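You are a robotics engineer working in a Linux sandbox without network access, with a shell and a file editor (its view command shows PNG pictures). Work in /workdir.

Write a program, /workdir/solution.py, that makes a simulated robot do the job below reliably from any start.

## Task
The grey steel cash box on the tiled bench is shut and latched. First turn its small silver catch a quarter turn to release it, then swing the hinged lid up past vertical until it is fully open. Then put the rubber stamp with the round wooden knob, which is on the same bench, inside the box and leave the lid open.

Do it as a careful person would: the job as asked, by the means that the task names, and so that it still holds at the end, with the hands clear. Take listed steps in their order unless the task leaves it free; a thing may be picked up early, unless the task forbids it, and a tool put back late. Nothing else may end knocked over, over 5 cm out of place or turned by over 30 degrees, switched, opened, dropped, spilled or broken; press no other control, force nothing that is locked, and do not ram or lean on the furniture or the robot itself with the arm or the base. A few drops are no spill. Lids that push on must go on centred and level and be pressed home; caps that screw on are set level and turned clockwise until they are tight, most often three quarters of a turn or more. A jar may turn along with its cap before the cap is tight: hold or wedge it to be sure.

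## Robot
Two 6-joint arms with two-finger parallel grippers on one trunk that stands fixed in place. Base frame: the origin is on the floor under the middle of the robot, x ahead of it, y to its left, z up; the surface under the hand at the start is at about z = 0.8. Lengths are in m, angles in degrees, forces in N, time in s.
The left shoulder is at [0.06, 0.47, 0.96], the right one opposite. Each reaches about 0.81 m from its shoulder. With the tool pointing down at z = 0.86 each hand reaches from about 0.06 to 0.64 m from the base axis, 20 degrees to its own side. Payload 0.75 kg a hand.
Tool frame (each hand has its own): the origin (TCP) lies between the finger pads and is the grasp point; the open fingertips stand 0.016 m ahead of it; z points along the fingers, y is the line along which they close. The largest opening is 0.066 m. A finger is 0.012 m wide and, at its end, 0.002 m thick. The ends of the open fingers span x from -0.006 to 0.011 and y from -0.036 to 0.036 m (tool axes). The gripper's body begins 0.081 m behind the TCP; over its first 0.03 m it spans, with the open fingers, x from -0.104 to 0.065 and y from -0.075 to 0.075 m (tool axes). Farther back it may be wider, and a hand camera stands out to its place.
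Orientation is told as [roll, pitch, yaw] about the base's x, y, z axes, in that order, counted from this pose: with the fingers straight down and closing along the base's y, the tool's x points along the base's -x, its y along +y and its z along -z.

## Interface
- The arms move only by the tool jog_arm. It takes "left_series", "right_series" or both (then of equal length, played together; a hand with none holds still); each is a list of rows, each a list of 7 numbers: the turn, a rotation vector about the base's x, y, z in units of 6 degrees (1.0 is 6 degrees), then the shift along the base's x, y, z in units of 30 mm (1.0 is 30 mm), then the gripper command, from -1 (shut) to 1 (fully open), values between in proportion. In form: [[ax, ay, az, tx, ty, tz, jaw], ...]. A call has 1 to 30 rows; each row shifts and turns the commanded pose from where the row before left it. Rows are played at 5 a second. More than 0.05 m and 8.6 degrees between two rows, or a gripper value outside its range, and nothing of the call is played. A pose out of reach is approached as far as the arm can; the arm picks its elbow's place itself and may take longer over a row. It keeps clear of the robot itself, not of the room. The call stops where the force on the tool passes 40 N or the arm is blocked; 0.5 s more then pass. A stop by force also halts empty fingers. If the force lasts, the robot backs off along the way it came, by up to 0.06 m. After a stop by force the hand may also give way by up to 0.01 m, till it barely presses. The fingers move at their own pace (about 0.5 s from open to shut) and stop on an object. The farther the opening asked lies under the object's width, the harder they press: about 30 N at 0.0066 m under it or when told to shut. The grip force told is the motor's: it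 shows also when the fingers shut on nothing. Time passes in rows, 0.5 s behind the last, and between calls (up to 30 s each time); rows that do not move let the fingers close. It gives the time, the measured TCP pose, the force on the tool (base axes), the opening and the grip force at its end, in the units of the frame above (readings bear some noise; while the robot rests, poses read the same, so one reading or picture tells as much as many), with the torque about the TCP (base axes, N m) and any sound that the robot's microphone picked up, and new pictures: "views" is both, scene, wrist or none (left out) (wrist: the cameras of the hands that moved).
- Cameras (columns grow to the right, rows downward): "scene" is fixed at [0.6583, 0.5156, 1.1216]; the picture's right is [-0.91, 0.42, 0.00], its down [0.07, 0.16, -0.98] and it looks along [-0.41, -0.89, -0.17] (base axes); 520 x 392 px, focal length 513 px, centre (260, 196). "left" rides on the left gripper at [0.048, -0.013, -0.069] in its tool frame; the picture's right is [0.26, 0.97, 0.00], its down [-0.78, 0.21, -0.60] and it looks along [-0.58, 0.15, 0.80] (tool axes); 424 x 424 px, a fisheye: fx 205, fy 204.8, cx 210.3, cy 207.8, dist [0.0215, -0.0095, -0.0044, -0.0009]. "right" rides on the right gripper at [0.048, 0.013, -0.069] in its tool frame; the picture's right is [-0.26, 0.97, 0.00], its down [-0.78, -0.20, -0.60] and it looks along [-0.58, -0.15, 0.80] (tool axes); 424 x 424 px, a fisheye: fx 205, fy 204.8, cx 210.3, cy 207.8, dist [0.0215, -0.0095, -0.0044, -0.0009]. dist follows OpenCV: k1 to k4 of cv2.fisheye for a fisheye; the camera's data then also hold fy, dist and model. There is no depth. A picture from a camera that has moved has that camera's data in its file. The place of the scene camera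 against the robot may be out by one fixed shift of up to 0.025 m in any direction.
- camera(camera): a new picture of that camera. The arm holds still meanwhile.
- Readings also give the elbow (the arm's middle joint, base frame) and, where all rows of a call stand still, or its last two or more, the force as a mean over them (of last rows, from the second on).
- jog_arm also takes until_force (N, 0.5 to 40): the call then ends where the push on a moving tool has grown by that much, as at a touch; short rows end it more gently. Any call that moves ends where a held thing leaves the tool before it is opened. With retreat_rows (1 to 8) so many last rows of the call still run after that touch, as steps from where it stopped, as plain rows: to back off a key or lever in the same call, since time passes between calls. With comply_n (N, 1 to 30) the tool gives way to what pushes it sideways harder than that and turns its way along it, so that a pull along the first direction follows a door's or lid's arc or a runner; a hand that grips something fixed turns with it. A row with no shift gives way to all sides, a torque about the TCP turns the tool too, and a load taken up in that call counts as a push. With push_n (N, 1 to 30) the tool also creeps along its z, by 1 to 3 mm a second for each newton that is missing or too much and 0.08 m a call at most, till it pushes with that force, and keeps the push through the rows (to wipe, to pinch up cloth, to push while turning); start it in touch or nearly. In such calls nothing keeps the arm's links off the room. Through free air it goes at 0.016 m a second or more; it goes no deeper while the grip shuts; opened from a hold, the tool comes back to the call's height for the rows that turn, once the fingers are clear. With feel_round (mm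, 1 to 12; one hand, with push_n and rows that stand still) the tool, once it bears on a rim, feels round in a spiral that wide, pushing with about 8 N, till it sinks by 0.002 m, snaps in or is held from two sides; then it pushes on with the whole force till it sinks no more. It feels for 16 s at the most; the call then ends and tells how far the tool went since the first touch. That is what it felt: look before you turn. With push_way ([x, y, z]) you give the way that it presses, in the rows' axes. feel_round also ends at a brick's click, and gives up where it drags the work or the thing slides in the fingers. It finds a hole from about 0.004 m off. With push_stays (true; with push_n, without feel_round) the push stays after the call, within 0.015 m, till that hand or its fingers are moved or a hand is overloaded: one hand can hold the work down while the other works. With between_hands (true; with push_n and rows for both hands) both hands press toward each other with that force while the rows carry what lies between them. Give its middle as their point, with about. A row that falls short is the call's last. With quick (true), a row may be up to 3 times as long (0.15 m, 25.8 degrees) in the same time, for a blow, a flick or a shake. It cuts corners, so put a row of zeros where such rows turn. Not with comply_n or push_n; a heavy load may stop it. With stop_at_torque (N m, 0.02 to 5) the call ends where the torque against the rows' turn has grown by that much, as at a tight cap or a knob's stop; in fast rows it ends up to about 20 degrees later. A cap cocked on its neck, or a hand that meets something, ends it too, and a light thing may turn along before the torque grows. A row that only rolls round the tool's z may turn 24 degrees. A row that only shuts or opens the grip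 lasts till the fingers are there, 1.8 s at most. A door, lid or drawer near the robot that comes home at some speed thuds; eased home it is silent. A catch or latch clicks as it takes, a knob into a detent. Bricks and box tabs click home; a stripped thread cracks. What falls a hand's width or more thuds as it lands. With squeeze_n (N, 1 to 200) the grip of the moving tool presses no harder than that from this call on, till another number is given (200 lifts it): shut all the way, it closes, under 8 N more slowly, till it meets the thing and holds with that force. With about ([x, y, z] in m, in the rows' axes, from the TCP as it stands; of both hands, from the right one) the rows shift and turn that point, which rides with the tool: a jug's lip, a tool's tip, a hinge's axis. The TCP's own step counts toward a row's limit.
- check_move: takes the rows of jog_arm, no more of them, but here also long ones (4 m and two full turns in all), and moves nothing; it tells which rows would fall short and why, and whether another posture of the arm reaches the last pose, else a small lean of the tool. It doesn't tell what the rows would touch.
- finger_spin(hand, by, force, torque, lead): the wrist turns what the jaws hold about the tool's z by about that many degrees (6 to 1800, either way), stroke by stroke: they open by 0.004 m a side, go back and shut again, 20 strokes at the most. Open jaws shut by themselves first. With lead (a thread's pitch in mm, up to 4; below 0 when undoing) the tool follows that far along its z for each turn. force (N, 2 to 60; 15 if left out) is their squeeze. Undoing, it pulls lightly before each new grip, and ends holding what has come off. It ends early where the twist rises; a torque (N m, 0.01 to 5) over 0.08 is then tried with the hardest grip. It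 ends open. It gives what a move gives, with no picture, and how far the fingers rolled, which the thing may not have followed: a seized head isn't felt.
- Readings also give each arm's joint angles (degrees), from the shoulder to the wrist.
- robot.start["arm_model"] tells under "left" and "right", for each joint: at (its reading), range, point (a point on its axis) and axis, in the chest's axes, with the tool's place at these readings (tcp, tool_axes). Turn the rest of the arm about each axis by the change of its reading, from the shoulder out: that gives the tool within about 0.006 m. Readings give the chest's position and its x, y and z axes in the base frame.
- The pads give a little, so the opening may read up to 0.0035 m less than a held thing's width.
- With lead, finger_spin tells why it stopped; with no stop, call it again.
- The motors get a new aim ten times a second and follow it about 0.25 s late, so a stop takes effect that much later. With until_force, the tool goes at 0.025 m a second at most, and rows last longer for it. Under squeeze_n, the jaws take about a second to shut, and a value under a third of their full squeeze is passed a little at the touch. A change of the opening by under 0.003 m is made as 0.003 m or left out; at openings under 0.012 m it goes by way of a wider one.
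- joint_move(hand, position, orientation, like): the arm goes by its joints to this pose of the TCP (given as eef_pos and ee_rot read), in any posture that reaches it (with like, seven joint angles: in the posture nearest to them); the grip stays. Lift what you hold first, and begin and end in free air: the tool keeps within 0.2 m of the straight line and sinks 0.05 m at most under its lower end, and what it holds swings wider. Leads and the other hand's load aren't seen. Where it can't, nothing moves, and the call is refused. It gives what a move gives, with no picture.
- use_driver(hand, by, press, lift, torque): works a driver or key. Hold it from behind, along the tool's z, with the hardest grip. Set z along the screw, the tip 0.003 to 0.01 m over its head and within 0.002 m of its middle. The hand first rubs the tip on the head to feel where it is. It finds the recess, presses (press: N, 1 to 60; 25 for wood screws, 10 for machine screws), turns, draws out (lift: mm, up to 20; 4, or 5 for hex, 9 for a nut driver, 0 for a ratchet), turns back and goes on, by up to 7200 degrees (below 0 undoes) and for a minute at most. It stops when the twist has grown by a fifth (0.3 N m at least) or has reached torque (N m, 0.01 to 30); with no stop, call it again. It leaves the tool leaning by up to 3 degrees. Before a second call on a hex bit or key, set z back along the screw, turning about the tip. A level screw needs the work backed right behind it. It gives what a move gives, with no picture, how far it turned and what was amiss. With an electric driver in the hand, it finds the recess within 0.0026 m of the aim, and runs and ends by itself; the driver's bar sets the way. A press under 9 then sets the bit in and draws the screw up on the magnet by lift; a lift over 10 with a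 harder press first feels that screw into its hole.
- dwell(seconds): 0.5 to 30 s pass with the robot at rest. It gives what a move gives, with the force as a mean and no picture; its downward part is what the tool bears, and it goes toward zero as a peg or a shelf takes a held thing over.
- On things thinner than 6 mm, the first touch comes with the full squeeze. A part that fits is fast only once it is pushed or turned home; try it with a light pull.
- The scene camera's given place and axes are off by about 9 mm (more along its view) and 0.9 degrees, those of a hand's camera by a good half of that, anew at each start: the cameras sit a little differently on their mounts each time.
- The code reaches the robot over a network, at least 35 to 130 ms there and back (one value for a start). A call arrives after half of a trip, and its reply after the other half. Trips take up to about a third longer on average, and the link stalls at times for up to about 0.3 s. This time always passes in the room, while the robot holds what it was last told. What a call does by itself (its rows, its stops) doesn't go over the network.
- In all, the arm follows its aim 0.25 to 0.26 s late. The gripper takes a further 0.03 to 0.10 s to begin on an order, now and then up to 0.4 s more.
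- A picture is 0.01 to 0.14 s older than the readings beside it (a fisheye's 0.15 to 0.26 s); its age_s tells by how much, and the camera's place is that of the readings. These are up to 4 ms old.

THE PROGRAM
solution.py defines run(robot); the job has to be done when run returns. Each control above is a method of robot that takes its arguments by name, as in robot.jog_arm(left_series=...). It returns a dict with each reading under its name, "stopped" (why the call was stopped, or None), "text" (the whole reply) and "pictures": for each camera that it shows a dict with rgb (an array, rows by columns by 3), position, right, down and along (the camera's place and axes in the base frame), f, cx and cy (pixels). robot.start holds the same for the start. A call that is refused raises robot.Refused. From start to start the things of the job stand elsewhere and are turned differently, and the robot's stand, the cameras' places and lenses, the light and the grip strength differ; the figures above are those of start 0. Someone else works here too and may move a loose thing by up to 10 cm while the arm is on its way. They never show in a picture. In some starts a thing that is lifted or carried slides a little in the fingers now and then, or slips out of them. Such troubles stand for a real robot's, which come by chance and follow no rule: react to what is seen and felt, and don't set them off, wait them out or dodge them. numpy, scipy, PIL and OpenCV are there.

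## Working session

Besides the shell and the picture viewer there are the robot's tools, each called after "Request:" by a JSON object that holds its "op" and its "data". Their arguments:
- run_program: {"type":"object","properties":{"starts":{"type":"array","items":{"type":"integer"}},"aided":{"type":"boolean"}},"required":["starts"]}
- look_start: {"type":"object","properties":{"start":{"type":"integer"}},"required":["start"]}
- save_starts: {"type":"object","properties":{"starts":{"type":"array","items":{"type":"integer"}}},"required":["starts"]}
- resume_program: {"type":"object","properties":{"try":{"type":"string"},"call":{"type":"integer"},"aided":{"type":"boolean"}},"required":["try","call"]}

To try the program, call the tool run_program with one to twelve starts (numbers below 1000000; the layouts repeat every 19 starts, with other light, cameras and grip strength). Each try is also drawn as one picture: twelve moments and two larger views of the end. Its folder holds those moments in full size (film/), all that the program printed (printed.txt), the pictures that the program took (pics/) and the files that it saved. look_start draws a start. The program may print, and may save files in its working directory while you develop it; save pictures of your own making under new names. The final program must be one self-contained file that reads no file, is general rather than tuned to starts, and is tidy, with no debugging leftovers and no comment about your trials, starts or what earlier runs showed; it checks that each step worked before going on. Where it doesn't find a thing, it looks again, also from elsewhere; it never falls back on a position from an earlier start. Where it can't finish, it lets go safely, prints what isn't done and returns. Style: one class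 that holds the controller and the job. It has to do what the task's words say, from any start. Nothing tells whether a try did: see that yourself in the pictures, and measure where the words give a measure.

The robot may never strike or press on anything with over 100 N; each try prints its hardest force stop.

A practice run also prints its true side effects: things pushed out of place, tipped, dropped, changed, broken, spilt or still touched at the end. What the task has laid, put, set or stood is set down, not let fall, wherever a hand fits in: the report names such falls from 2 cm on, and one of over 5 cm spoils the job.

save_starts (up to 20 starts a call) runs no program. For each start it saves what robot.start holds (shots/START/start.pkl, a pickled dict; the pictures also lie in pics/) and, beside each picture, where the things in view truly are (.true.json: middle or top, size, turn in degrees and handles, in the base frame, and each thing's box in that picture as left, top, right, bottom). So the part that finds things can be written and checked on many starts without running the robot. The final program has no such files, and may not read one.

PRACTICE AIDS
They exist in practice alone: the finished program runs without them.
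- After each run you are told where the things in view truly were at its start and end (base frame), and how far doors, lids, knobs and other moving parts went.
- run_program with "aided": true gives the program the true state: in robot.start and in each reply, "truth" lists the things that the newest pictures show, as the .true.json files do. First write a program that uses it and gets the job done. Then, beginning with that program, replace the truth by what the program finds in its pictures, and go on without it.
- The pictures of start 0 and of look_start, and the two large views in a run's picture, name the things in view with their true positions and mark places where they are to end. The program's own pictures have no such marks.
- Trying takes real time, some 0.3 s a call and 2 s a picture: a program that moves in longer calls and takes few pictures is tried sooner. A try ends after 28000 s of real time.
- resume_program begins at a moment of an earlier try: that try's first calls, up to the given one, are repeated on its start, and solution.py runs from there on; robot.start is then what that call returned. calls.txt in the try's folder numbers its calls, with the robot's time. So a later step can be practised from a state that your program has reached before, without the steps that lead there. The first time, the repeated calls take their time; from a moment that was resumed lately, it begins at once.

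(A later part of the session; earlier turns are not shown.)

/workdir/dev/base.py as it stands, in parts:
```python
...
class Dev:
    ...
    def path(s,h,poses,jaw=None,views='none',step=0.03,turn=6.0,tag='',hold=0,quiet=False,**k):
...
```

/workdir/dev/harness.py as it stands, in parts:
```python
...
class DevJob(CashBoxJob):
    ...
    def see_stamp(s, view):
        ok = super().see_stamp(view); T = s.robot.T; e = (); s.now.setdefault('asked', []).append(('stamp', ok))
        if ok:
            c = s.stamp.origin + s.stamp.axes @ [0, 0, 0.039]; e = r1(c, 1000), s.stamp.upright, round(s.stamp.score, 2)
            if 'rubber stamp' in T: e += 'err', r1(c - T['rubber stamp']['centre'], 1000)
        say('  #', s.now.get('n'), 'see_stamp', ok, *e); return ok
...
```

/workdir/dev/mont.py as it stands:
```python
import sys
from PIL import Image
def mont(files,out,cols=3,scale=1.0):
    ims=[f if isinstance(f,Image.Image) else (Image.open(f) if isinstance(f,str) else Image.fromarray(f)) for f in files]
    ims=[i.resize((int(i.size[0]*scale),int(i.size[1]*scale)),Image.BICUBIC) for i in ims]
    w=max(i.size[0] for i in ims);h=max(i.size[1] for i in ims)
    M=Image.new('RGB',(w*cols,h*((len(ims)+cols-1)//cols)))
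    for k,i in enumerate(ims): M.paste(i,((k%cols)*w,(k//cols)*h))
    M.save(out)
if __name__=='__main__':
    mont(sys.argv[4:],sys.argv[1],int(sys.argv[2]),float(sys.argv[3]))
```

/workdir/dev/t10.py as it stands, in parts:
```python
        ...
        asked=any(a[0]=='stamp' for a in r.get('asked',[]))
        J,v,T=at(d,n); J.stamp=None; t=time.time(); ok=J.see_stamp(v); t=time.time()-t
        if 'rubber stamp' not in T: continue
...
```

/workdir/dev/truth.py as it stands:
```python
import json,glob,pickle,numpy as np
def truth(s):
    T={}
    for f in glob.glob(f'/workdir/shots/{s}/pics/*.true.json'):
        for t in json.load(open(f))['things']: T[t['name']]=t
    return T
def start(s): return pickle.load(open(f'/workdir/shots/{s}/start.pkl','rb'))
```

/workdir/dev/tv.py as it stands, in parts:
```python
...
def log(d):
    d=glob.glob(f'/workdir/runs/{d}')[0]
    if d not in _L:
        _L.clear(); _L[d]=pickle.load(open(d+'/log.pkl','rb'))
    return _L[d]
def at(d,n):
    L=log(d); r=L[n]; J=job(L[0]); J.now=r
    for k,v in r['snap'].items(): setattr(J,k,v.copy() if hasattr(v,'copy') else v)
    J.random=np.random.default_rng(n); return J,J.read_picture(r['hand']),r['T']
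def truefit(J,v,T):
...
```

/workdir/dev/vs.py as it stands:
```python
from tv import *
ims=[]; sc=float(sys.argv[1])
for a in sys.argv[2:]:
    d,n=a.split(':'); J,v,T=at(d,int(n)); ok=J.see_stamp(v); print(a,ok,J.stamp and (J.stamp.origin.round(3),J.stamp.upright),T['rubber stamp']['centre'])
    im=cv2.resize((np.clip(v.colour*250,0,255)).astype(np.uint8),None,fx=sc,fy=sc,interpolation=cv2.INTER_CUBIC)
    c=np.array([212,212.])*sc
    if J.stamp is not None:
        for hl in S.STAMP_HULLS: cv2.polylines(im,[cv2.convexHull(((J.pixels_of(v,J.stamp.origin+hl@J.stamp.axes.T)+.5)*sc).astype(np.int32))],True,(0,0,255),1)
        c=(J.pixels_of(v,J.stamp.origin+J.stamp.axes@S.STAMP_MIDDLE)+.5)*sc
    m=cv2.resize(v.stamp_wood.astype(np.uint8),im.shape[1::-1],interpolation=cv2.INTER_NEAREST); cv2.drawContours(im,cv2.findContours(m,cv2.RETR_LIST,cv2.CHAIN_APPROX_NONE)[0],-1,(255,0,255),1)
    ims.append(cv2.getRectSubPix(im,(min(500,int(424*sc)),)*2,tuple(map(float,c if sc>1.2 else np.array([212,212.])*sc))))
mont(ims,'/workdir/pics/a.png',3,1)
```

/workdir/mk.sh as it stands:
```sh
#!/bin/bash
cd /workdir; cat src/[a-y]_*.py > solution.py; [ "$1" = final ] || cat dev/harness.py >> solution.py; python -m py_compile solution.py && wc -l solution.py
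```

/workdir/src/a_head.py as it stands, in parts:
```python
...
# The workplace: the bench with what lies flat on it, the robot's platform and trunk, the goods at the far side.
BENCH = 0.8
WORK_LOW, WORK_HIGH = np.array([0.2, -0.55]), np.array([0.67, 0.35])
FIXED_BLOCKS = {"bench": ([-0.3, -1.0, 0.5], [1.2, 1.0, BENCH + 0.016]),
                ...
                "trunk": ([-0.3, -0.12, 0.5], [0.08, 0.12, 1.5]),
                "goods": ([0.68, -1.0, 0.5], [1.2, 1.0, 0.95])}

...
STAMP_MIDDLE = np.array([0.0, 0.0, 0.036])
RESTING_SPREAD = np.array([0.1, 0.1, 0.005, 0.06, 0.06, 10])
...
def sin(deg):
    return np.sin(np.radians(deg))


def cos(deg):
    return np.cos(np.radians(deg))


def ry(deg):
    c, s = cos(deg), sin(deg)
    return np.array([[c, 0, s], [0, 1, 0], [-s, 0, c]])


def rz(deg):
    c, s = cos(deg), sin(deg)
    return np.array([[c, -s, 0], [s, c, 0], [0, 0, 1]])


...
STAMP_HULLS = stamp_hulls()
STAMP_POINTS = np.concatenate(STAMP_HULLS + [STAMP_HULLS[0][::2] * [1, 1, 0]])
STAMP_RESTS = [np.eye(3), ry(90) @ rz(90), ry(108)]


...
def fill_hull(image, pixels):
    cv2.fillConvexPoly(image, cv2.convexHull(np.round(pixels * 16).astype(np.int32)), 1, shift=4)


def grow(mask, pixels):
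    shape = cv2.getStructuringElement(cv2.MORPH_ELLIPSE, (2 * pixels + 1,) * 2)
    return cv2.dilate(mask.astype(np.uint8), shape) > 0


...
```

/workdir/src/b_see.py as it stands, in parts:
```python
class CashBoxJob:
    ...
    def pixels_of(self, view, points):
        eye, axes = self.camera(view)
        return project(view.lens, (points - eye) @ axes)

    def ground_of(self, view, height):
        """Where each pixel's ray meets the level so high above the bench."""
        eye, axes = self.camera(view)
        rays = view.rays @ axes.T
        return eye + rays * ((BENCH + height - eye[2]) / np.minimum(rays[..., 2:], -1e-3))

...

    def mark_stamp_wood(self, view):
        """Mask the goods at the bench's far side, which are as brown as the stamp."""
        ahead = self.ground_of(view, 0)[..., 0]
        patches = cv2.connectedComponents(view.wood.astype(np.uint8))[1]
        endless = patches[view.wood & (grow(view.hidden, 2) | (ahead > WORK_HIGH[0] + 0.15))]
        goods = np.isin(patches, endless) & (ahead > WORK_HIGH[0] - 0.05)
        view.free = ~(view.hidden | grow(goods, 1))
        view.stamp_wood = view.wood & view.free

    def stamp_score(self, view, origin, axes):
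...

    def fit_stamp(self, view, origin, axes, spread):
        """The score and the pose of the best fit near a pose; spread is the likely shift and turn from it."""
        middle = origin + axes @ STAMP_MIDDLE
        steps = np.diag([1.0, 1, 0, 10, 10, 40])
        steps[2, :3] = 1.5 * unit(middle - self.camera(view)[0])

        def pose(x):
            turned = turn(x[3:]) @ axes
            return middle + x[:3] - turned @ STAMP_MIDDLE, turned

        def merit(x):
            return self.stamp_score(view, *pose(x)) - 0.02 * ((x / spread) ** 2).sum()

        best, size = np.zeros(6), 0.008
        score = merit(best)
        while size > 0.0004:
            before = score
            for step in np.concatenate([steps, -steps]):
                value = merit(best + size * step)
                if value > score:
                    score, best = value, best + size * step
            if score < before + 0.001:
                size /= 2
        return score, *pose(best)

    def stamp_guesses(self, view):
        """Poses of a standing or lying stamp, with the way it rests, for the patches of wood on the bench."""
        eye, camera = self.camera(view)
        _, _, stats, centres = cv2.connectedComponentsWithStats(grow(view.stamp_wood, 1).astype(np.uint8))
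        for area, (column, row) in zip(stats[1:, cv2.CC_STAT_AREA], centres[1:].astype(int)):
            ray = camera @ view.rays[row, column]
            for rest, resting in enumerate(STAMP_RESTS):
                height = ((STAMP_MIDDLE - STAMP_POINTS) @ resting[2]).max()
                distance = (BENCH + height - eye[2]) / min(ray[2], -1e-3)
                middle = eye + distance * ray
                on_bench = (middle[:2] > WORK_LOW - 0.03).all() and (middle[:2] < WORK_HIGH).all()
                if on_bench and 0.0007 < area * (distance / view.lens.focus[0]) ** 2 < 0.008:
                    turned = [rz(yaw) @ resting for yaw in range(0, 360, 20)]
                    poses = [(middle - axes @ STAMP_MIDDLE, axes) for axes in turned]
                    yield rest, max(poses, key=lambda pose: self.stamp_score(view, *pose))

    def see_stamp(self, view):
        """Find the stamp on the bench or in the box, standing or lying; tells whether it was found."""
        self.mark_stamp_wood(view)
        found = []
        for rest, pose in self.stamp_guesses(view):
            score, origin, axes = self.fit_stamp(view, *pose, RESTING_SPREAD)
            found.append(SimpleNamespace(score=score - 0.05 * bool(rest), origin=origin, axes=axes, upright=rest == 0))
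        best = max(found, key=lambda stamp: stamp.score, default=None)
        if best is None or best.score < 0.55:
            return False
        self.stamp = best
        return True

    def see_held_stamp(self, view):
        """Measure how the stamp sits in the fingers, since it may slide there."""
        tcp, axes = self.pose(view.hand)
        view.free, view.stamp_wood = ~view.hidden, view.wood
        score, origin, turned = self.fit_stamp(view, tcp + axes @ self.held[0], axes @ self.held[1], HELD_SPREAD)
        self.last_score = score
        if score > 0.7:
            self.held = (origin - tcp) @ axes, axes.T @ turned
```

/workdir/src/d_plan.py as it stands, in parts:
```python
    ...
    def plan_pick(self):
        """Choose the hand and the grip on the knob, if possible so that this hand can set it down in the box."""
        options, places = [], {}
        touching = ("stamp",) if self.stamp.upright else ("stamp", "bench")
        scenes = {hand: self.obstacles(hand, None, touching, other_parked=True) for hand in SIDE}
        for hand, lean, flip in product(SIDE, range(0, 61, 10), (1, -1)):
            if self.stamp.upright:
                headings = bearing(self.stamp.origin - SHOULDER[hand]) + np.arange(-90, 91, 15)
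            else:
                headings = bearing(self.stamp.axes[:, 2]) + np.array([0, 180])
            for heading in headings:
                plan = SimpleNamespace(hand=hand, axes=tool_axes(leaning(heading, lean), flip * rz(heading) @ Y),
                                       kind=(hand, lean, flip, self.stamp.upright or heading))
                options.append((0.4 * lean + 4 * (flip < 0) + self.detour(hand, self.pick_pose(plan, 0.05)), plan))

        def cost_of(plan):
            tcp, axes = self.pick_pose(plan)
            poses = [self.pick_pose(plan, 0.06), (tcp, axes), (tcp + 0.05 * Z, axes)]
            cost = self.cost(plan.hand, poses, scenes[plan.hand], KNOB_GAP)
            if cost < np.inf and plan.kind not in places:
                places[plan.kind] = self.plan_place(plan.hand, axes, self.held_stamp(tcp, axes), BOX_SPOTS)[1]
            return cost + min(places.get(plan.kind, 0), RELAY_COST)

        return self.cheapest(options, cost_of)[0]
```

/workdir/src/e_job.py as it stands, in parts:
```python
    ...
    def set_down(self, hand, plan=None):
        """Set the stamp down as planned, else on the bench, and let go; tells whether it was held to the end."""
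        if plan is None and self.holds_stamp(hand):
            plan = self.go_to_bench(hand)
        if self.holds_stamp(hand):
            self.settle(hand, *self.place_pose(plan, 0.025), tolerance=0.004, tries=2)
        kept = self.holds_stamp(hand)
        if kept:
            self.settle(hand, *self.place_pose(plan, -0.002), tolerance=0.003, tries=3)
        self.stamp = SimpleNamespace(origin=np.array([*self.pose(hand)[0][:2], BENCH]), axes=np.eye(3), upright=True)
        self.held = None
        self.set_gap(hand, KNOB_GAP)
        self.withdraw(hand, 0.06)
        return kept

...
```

View /workdir/pics/a.png

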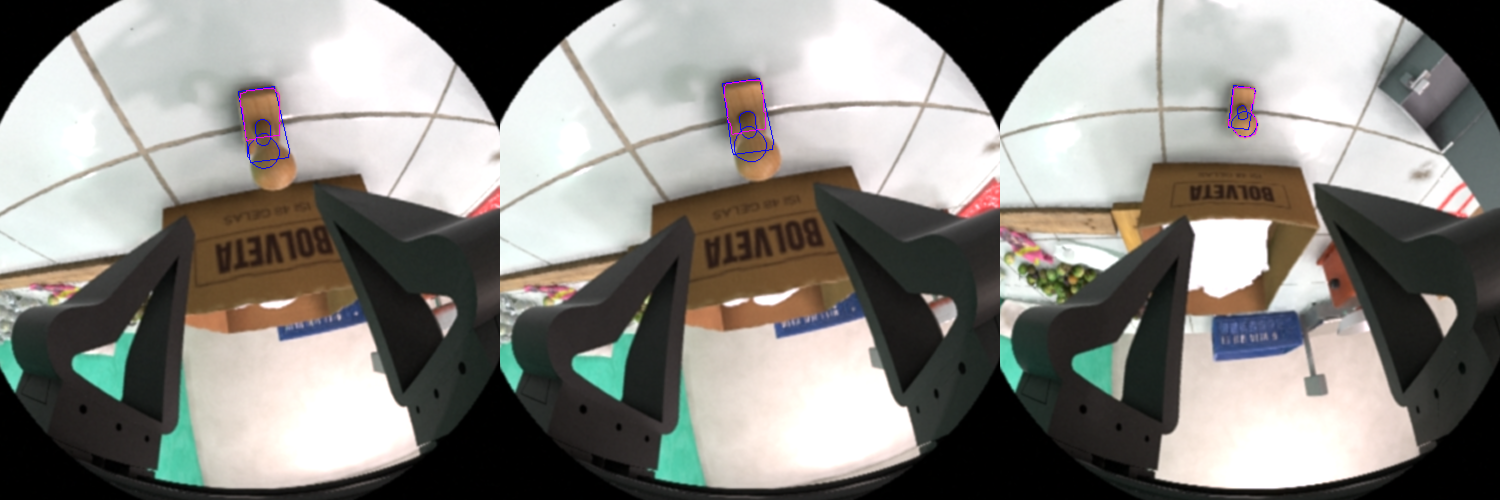

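```bash
cd /workdir && python - <<'E'
import json,glob,numpy as np
R={}
for f in sorted(glob.glob('shots/*/**/*.true.json',recursive=True)):
    s=int(f.split('/')[1]); d=json.load(open(f)); d=d if isinstance(d,list) else d.get('things',d)
    for t in d:
        if 'centre' in t and 'size' in t and t['centre'][0]>0.6 and t['centre'][2]>0.78 and t['name'] not in('rubber stamp',):
            y=np.radians(t.get('yaw',0)); h=abs(np.cos(y))*t['size'][0]/2+abs(np.sin(y))*t['size'][1]/2
            if t['centre'][0]-h<0.75: R.setdefault(t['name'],{})[s%19]=(round(t['centre'][0]-h,3),t['centre'][1],t['foot_top_z'][1])
for k,v in R.items(): print(k,v)
E
```

```text
(no output)
```

```bash
cd /workdir && python - <<'E'
import sys; sys.path.insert(0,'/workdir/dev')
from tv import *
R={}
for d in sorted(glob.glob('runs/01[3459]*')):
    L=log(d.split('/')[-1]); s=int(d.split('start')[1])
    for t in L[-1]['T'].values():
        if 'size' in t and t['name'] not in('rubber stamp','cash box','ink pad'):
            y=np.radians(t.get('yaw',0)); h=abs(np.cos(y))*t['size'][0]/2+abs(np.sin(y))*t['size'][1]/2
            if t['centre'][0]-h<0.8: R.setdefault(t['name'],{})[s%19]=(round(float(t['centre'][0]-h),3),t['centre'][1],t['foot_top_z'][1])
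for k,v in R.items(): print(k,v)
E
```

```text
cardboard box {3: (0.622, -0.247, 0.936), 4: (0.672, -0.197, 0.936), 5: (0.622, -0.247, 0.936), 6: (0.622, -0.197, 0.936), 2: (0.672, -0.247, 0.936), 7: (0.622, -0.297, 0.936), 8: (0.622, -0.297, 0.936), 10: (0.622, -0.197, 0.936), 11: (0.672, -0.297, 0.936), 13: (0.672, -0.247, 0.936), 14: (0.622, -0.247, 0.936), 16: (0.672, -0.247, 0.936), 17: (0.672, -0.197, 0.936), 18: (0.622, -0.247, 0.936)}
welded bag block {3: (0.67, -0.268, 0.83), 4: (0.721, -0.217, 0.83), 5: (0.676, -0.265, 0.854), 6: (0.678, -0.216, 0.854), 7: (0.67, -0.317, 0.83), 8: (0.67, -0.317, 0.83), 10: (0.67, -0.217, 0.83), 11: (0.721, -0.317, 0.83), 13: (0.721, -0.267, 0.83), 16: (0.721, -0.268, 0.83), 17: (0.721, -0.218, 0.83)}
```

```bash
cd /workdir && python - <<'E'
import sys; sys.path.insert(0,'/workdir/dev')
from tv import *
L=log('015_start10')
for t in L[-1]['T'].values():
    if 'bag' not in t['name']: print(t)
ims=[]
for d,n in (('015_start10',19),('015_start10',17),('019_start13',23),('014_start5',17),('015_start14',3),('014_start8',3)):
    J,v,T=at(d,n); im=(np.clip(v.colour*200,0,255)).astype(np.uint8)
    for x,c in ((.62,(255,0,0)),(.65,(0,255,0)),(.68,(0,0,255)),(.71,(255,255,0))):
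        P=np.array([[x,y,.8] for y in np.linspace(-.5,.3,60)]); cv2.polylines(im,[J.pixels_of(v,P).round().astype(np.int32)],False,c,1)
    ims.append(im)
mont(ims,'/workdir/pics/a.png',3,1)
E
```

```text
{'name': 'cash box catch', 'centre': [0.388, 0.106, 0.873], 'moves': 'turns', 'axis': [0.0, 0.0, 1.0], 'pivot': [0.381, 0.104, 0.869], 'now': 90.0, 'shut_open': [0.0, 90.0]}
{'name': 'cash box lid', 'centre': [0.483, -0.052, 0.94], 'moves': 'turns', 'axis': [0.97, 0.23, 0.0], 'pivot': [0.479, -0.037, 0.863], 'now': 100.0, 'shut_open': [0.0, 100.0]}
{'name': 'rubber stamp', 'centre': [0.344, -0.166, 0.839], 'size': [0.062, 0.032, 0.078], 'yaw': 144.0, 'tilt': 0, 'foot_top_z': [0.8, 0.878], 'handles': [[0.344, -0.166, 0.861]]}
{'name': 'cash box', 'centre': [0.461, 0.043, 0.834], 'size': [0.169, 0.2, 0.067], 'yaw': 103.0, 'tilt': 0, 'foot_top_z': [0.8, 0.867]}
{'name': 'ink pad', 'centre': [0.41, 0.35, 0.808], 'size': [0.11, 0.144, 0.016], 'yaw': -90.0, 'tilt': 0, 'foot_top_z': [0.8, 0.816]}
{'name': 'scale needle', 'centre': [0.84, 0.17, 0.894], 'moves': 'turns', 'axis': [1.0, 0.0, 0.0], 'pivot': [0.84, 0.17, 0.888], 'now': -0.0, 'shut_open': [-60.0, 410.0]}
{'name': 'cardboard box', 'centre': [0.829, -0.193, 0.868], 'size': [0.253, 0.388, 0.136], 'yaw': -91.0, 'tilt': 0, 'foot_top_z': [0.8, 0.936]}
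{'name': 'eggplant', 'centre': [0.884, -0.581, 0.818], 'size': [0.035, 0.035, 0.064], 'yaw': -106.0, 'tilt': 84, 'foot_top_z': [0.796, 0.84]}
{'name': 'zero screw', 'centre': [0.91, 0.088, 0.91], 'moves': 'turns', 'axis': [0.0, -1.0, 0.0], 'pivot': [0.91, 0.1, 0.91], 'now': 0.0, 'shut_open': [-150.0, 150.0]}
```

View /workdir/pics/a.png

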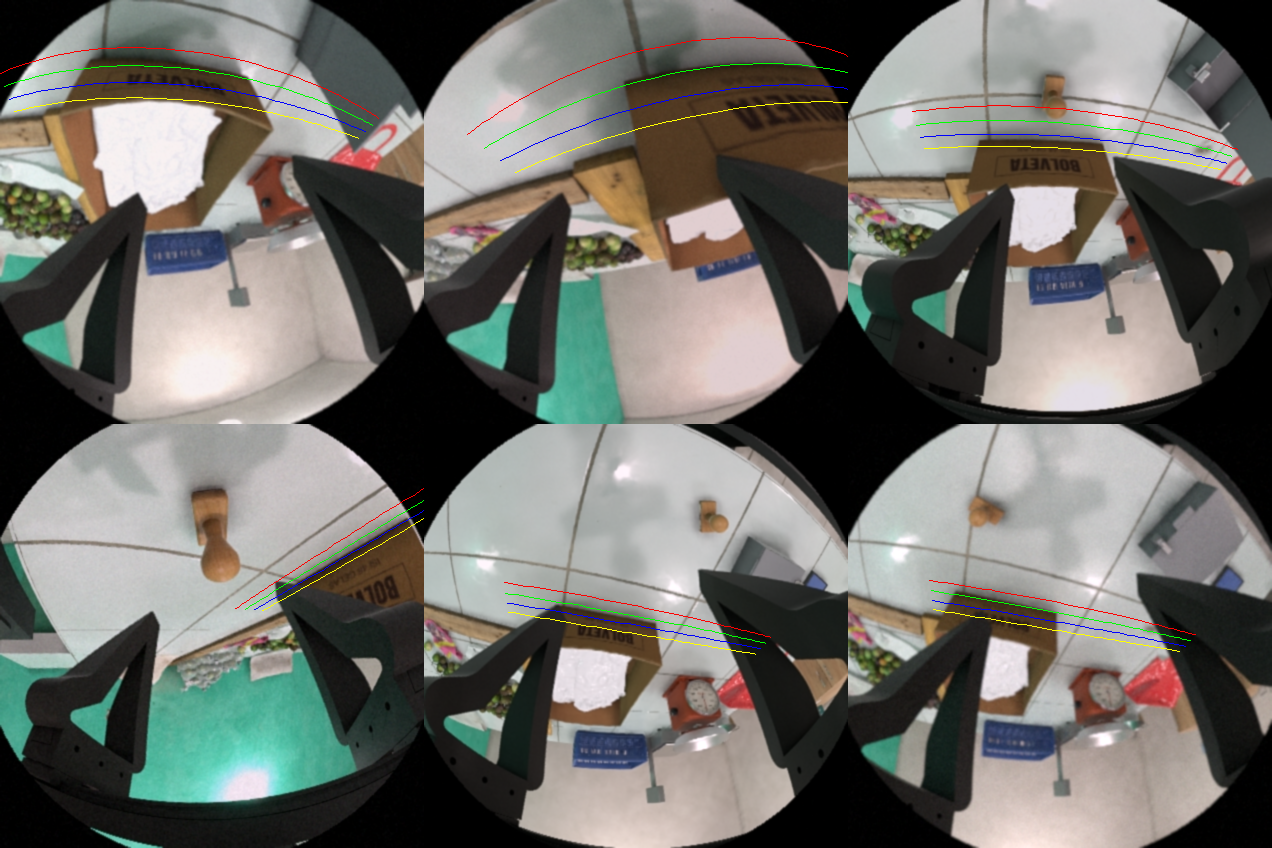

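```bash
cd /workdir && cat > dev/sub.py <<'E'
A,B,C,D,E,H='src/a_head.py','src/b_see.py','src/c_move.py','src/d_plan.py','src/e_job.py','dev/harness.py'
def sub(f,a,b,n=1):
    s=open(f).read(); assert s.count(a)>=1,(f,a)
    if n==1: assert s.count(a)==1,(f,a,s.count(a))
    open(f,'w').write(s.replace(a,b))
def between(f,a,b,new):
    s=open(f).read(); i=s.index(a); j=s.index(b,i) if b else len(s); open(f,'w').write(s[:i]+new+s[j:])
E
python - <<'E'
import sys; sys.path.insert(0,'dev')
from sub import *
sub(A,'''                "goods": ([0.68, -1.0, 0.5], [1.2, 1.0, 0.95])}''','''                "carton": ([CARTON, -0.45, 0.5], [1.2, -0.05, 0.94]),
                "goods": ([0.68, -1.0, 0.5], [1.2, 1.0, 0.95])}''')
sub(A,"BENCH = 0.8\n","BENCH, CARTON = 0.8, 0.625\n")
sub(D,'''("stamp",) if self.stamp.upright else ("stamp", "bench")''','''("stamp", "carton") + ("bench",) * bool(self.stamp.rest)''')
sub(D,"            if self.stamp.upright:\n","            if self.stamp.rest == UPRIGHT:\n")
sub(D,"kind=(hand, lean, flip, self.stamp.upright or heading))","kind=(hand, lean, flip, self.stamp.rest == UPRIGHT or heading))")
sub(D,'''("bench",) * bool(self.stamp.rest)''','''("bench",) * (self.stamp.rest != UPRIGHT)''')
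sub(E,"axes=np.eye(3), upright=True)","axes=np.eye(3), rest=UPRIGHT)")
sub(A,"STAMP_RESTS = [np.eye(3), ry(90) @ rz(90), ry(108)]\n","STAMP_RESTS = [np.eye(3), ry(90) @ rz(90), ry(106)]\nREST_HEIGHTS = [((STAMP_MIDDLE - STAMP_POINTS) @ axes[2]).max() for axes in STAMP_RESTS]\nUPRIGHT = 0\n")
between(B,"    def mark_stamp_wood","    def fit_stamp",'''    def wood_before_goods(self, view):
        """The wooden pixels without the goods at the bench's far side, which are as brown as the stamp."""
        ahead = self.ground_of(view, 0)[..., 0]
        patches = cv2.connectedComponents(view.wood.astype(np.uint8))[1]
        endless = patches[view.wood & (grow(view.hidden, 2) | (ahead > CARTON + 0.2))]
        return view.wood & ~(np.isin(patches, endless) & (ahead > CARTON - 0.005))

    def stamp_score(self, view, origin, axes):
        """How well the stamp's outline at this pose and the wood about it cover each other, from 0 to 1."""
        hulls = [self.pixels_of(view, origin + hull @ axes.T) for hull in STAMP_HULLS]
        every = np.concatenate(hulls)
        margin = 0.4 * np.ptp(every, axis=0).max()
        low, high = (every.min(0) - margin).clip(0).astype(int), (every.max(0) + margin).clip(0).astype(int)
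        window = np.s_[low[1]:high[1], low[0]:high[0]]
        sure = view.stamp_wood[window]
        if not sure.any():
            return 0
        outline = np.zeros(sure.shape, np.uint8)
        for hull in hulls:
            fill_hull(outline, hull - low)
        inside = outline > 0
        area, shown, filled, surely_filled, outside = map(np.count_nonzero, (
            inside, inside & ~view.hidden[window], inside & view.wood[window], inside & sure, sure & ~inside))
        return min(filled, 3 * surely_filled) / (max(shown, 0.7 * area, 40) + outside)

''')
between(B,"    def stamp_guesses","    def see_held_stamp",'''    def stamp_guesses(self, view):
        """Ways of resting and places of the stamp's middle: as last seen, and for each patch of wood on the bench."""
        if self.stamp is not None:
            yield self.stamp.rest, (self.stamp.origin + self.stamp.axes @ STAMP_MIDDLE)[:2]
        eye, camera = self.camera(view)
        _, _, stats, centres = cv2.connectedComponentsWithStats(grow(view.stamp_wood, 1).astype(np.uint8))
        for area, (column, row) in zip(stats[1:, cv2.CC_STAT_AREA], centres[1:].astype(int)):
            ray = camera @ view.rays[row, column]
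            for rest, height in enumerate(REST_HEIGHTS):
                distance = (BENCH + height - eye[2]) / min(ray[2], -1e-3)
                place = (eye + distance * ray)[:2]
                on_bench = (place > WORK_LOW - 0.03).all() and (place < WORK_HIGH).all()
                if on_bench and 0.0005 < area * (distance / view.lens.focus[0]) ** 2 < 0.008:
                    yield rest, place

    def see_stamp(self, view):
        """Find the stamp on the bench or in the box, standing or lying; tells whether it was found."""
        view.stamp_wood = self.wood_before_goods(view)
        likely, found = UPRIGHT if self.stamp is None else self.stamp.rest, []
        for rest, place in self.stamp_guesses(view):
            turned = [rz(yaw) @ STAMP_RESTS[rest] for yaw in range(0, 360, 20)]
            poses = [(np.append(place, BENCH + REST_HEIGHTS[rest]) - axes @ STAMP_MIDDLE, axes) for axes in turned]
            start = max(poses, key=lambda pose: self.stamp_score(view, *pose))
            score, origin, axes = self.fit_stamp(view, *start, RESTING_SPREAD)
            found.append(SimpleNamespace(score=score - 0.04 * (rest != likely), origin=origin, axes=axes, rest=rest))
        best = max(found, key=lambda stamp: stamp.score, default=None)
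        if best is None or best.score < 0.62:
            return False
        self.stamp = best
        return True

''')
sub(B,"        view.free, view.stamp_wood = ~view.hidden, view.wood\n","        view.stamp_wood = view.wood\n")
sub(H,"s.stamp.upright","s.stamp.rest")
sub('dev/t10.py',"J.stamp.upright","(J.stamp.rest==0)",0)
sub('dev/t10.py',"J.stamp=None; ","J.stamp=None if J.stamp is None or 'fresh' in sys.argv else J.stamp; ")
sub('dev/tv.py',"    J.random=","    if J.stamp is not None and not hasattr(J.stamp,'rest'): J.stamp.rest=0 if J.stamp.upright else 1\n    J.random=")
sub('dev/vs.py',"J.stamp.upright","J.stamp.rest")
E
python dev/t10.py 019 015_start10 015_start14 014_start9; echo; python dev/t10.py 019_start13 fresh
```

```text
014_start9 *3:0.93[-16,29,1,t0] 16:0.69BADL[5,-124,-21,t102] 17:0.71BADL[11,-136,-18,t106] 18:0.76BAD[-1,-47,-5,t2] *24:0.97[-6,3,1,t1] *25:0.96[-4,5,-1,t1] *26:0.97[-4,5,-0,t1] *27:0.96[-4,2,1,t1] *28:0.94[-11,2,-2,t3] *29:0.97[-6,-6,-0,t0] *30:0.97[-4,-6,-1,t2] *31:0.97[-4,-6,-1,t1] *34:0.97[-0,-10,-1,t1]
015_start10 *3:0.86[9,-15,-1,t2] 9:0.73BAD[3,-77,-2,t1] *17:MISS *18:MISS *19:MISS *20:MISS *21:MISS *22:MISS *23:MISS *24:MISS *25:MISS *26:MISS
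015_start14 *3:0.88[9,2,-2,t2] 5:0.76BADL[10,-4,-19,t106] 9:0.75BADL[-13,-130,-27,t93] 10:0.74BADL[-14,-175,-26,t92] 14:0.71BADL[-22,-65,-24,t91] *17:0.95[3,9,-1,t1] *18:0.96[3,9,-2,t1] *19:0.97[2,8,-1,t1] *22:0.97[1,-3,-2,t1]
019_start10 *3:0.87[9,-14,-6,t2] 10:0.76BAD[8,-66,-1,t1] *18:0.87[-2,-10,-5,t3] *19:0.87[-3,-10,-5,t2] *20:0.87[-2,-8,-6,t3] *21:0.87[-3,-7,-5,t3] *25:0.94[8,-9,-3,t3]
019_start13 *3:0.88[-3,-16,-1,t1] *22:0.97[5,-3,-1,t1] *23:0.89[0,-7,-2,t2] *24:0.98[4,-3,-1,t2] *25:0.88[-2,-9,-1,t1] *26:0.96[3,-3,-0,t3] *27:0.90[-2,-10,-2,t1] *28:0.95[2,-4,-1,t1] *29:0.88[-3,-10,-1,t1] *30:0.96[3,-4,-2,t1] *31:0.88[-2,-11,-3,t2] *32:0.95[2,-4,-1,t2] *33:0.88[-3,-12,-3,t1] *34:0.95[1,-4,-2,t2] *35:0.88[-3,-12,-1,t2] *36:0.95[1,-4,-2,t2] *37:0.87[-2,-12,-3,t1] *38:0.94[2,-4,-2,t2] *39:0.88[-4,-13,-2,t1] *40:0.95[1,-5,-1,t2] *41:0.88[-3,-13,-4,t1] *42:0.95[1,-4,-2,t3] *43:0.87[-2,-13,-3,t1] *44:0.95[2,-5,-3,t2] *45:0.87[-3,-13,-3,t2] *46:0.93[1,-5,-0,t2] *47:0.87[-4,-13,-1,t2]
019_start16 *3:0.89[7,6,-2,t0] 12:0.80BADL[81,-49,-20,t107] 13:0.68BADL[91,-69,-25,t90] *18:0.92[3,1,-0,t1] *19:0.93[4,1,-1,t1] *20:0.96[3,0,-0,t0] *21:0.95[2,-1,1,t1] *24:0.88[3,2,-3,t1]
019_start17 *3:0.82[10,-7,-1,t0] *18:0.97[4,-1,-1,t2] *19:0.97[4,-1,-1,t1] *20:0.97[3,-0,-1,t1] *21:0.97[3,-0,-1,t1] *23:0.91[6,5,-3,t2] *24:0.97[-0,-1,-0,t1] *25:0.96[-0,0,1,t1] *26:0.97[-0,0,1,t1] *27:0.97[0,0,-0,t1] *28:0.97[1,1,1,t1] *32:0.93[1,-1,-3,t2]
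019_start18 *3:0.89[-9,26,-1,t1] *18:0.97[-5,3,-1,t0] *19:0.97[-3,4,-0,t1] *20:0.97[-3,3,-1,t1] *21:0.97[-2,3,-1,t1] *23:0.92[-6,7,-2,t2] *24:0.98[3,-5,-1,t0] *25:0.98[2,-5,1,t1] *26:0.97[1,-5,1,t1] *27:0.97[1,-5,2,t1] *31:0.91[0,13,-3,t1]
019_start9 *3:0.93[-16,29,-0,t1] *22:0.96[1,9,1,t1] *23:0.95[1,12,1,t1] *24:0.94[1,12,1,t1] *25:0.94[1,9,3,t1] *26:0.94[1,9,3,t2] *27:0.93[2,6,2,t1] *28:0.94[2,8,2,t1] *31:0.95[3,-8,-3,t1]
0.08412451033896588 0.2239701747894287

019_start13 *3:0.88[-3,-16,-1,t1] *22:0.97[5,-3,-1,t2] *23:0.93[0,-7,-2,t2] *24:0.97[4,-4,-1,t0] *25:0.92[-2,-9,-1,t1] *26:0.96[4,-3,-1,t1] *27:0.94[-2,-10,-2,t1] *28:0.95[2,-4,-0,t1] *29:0.92[-3,-10,-1,t1] *30:0.96[2,-5,-2,t1] *31:0.92[-2,-11,-3,t2] *32:0.94[2,-4,-1,t1] *33:0.92[-3,-12,-3,t1] *34:0.93[1,-3,-1,t1] *35:0.92[-3,-12,-1,t2] *36:0.95[1,-4,-2,t2] *37:0.91[-2,-12,-3,t1] *38:0.94[1,-4,-2,t2] *39:0.92[-4,-13,-2,t1] *40:0.94[1,-3,-2,t2] *41:0.92[-3,-13,-4,t1] *42:0.95[1,-4,-1,t2] *43:0.91[-2,-13,-3,t1] *44:0.95[1,-5,-2,t2] *45:0.91[-3,-13,-3,t2] *46:0.93[2,-3,-2,t2] *47:0.91[-4,-13,-1,t2]
0.06169165505303277 0.11070966720581055
```

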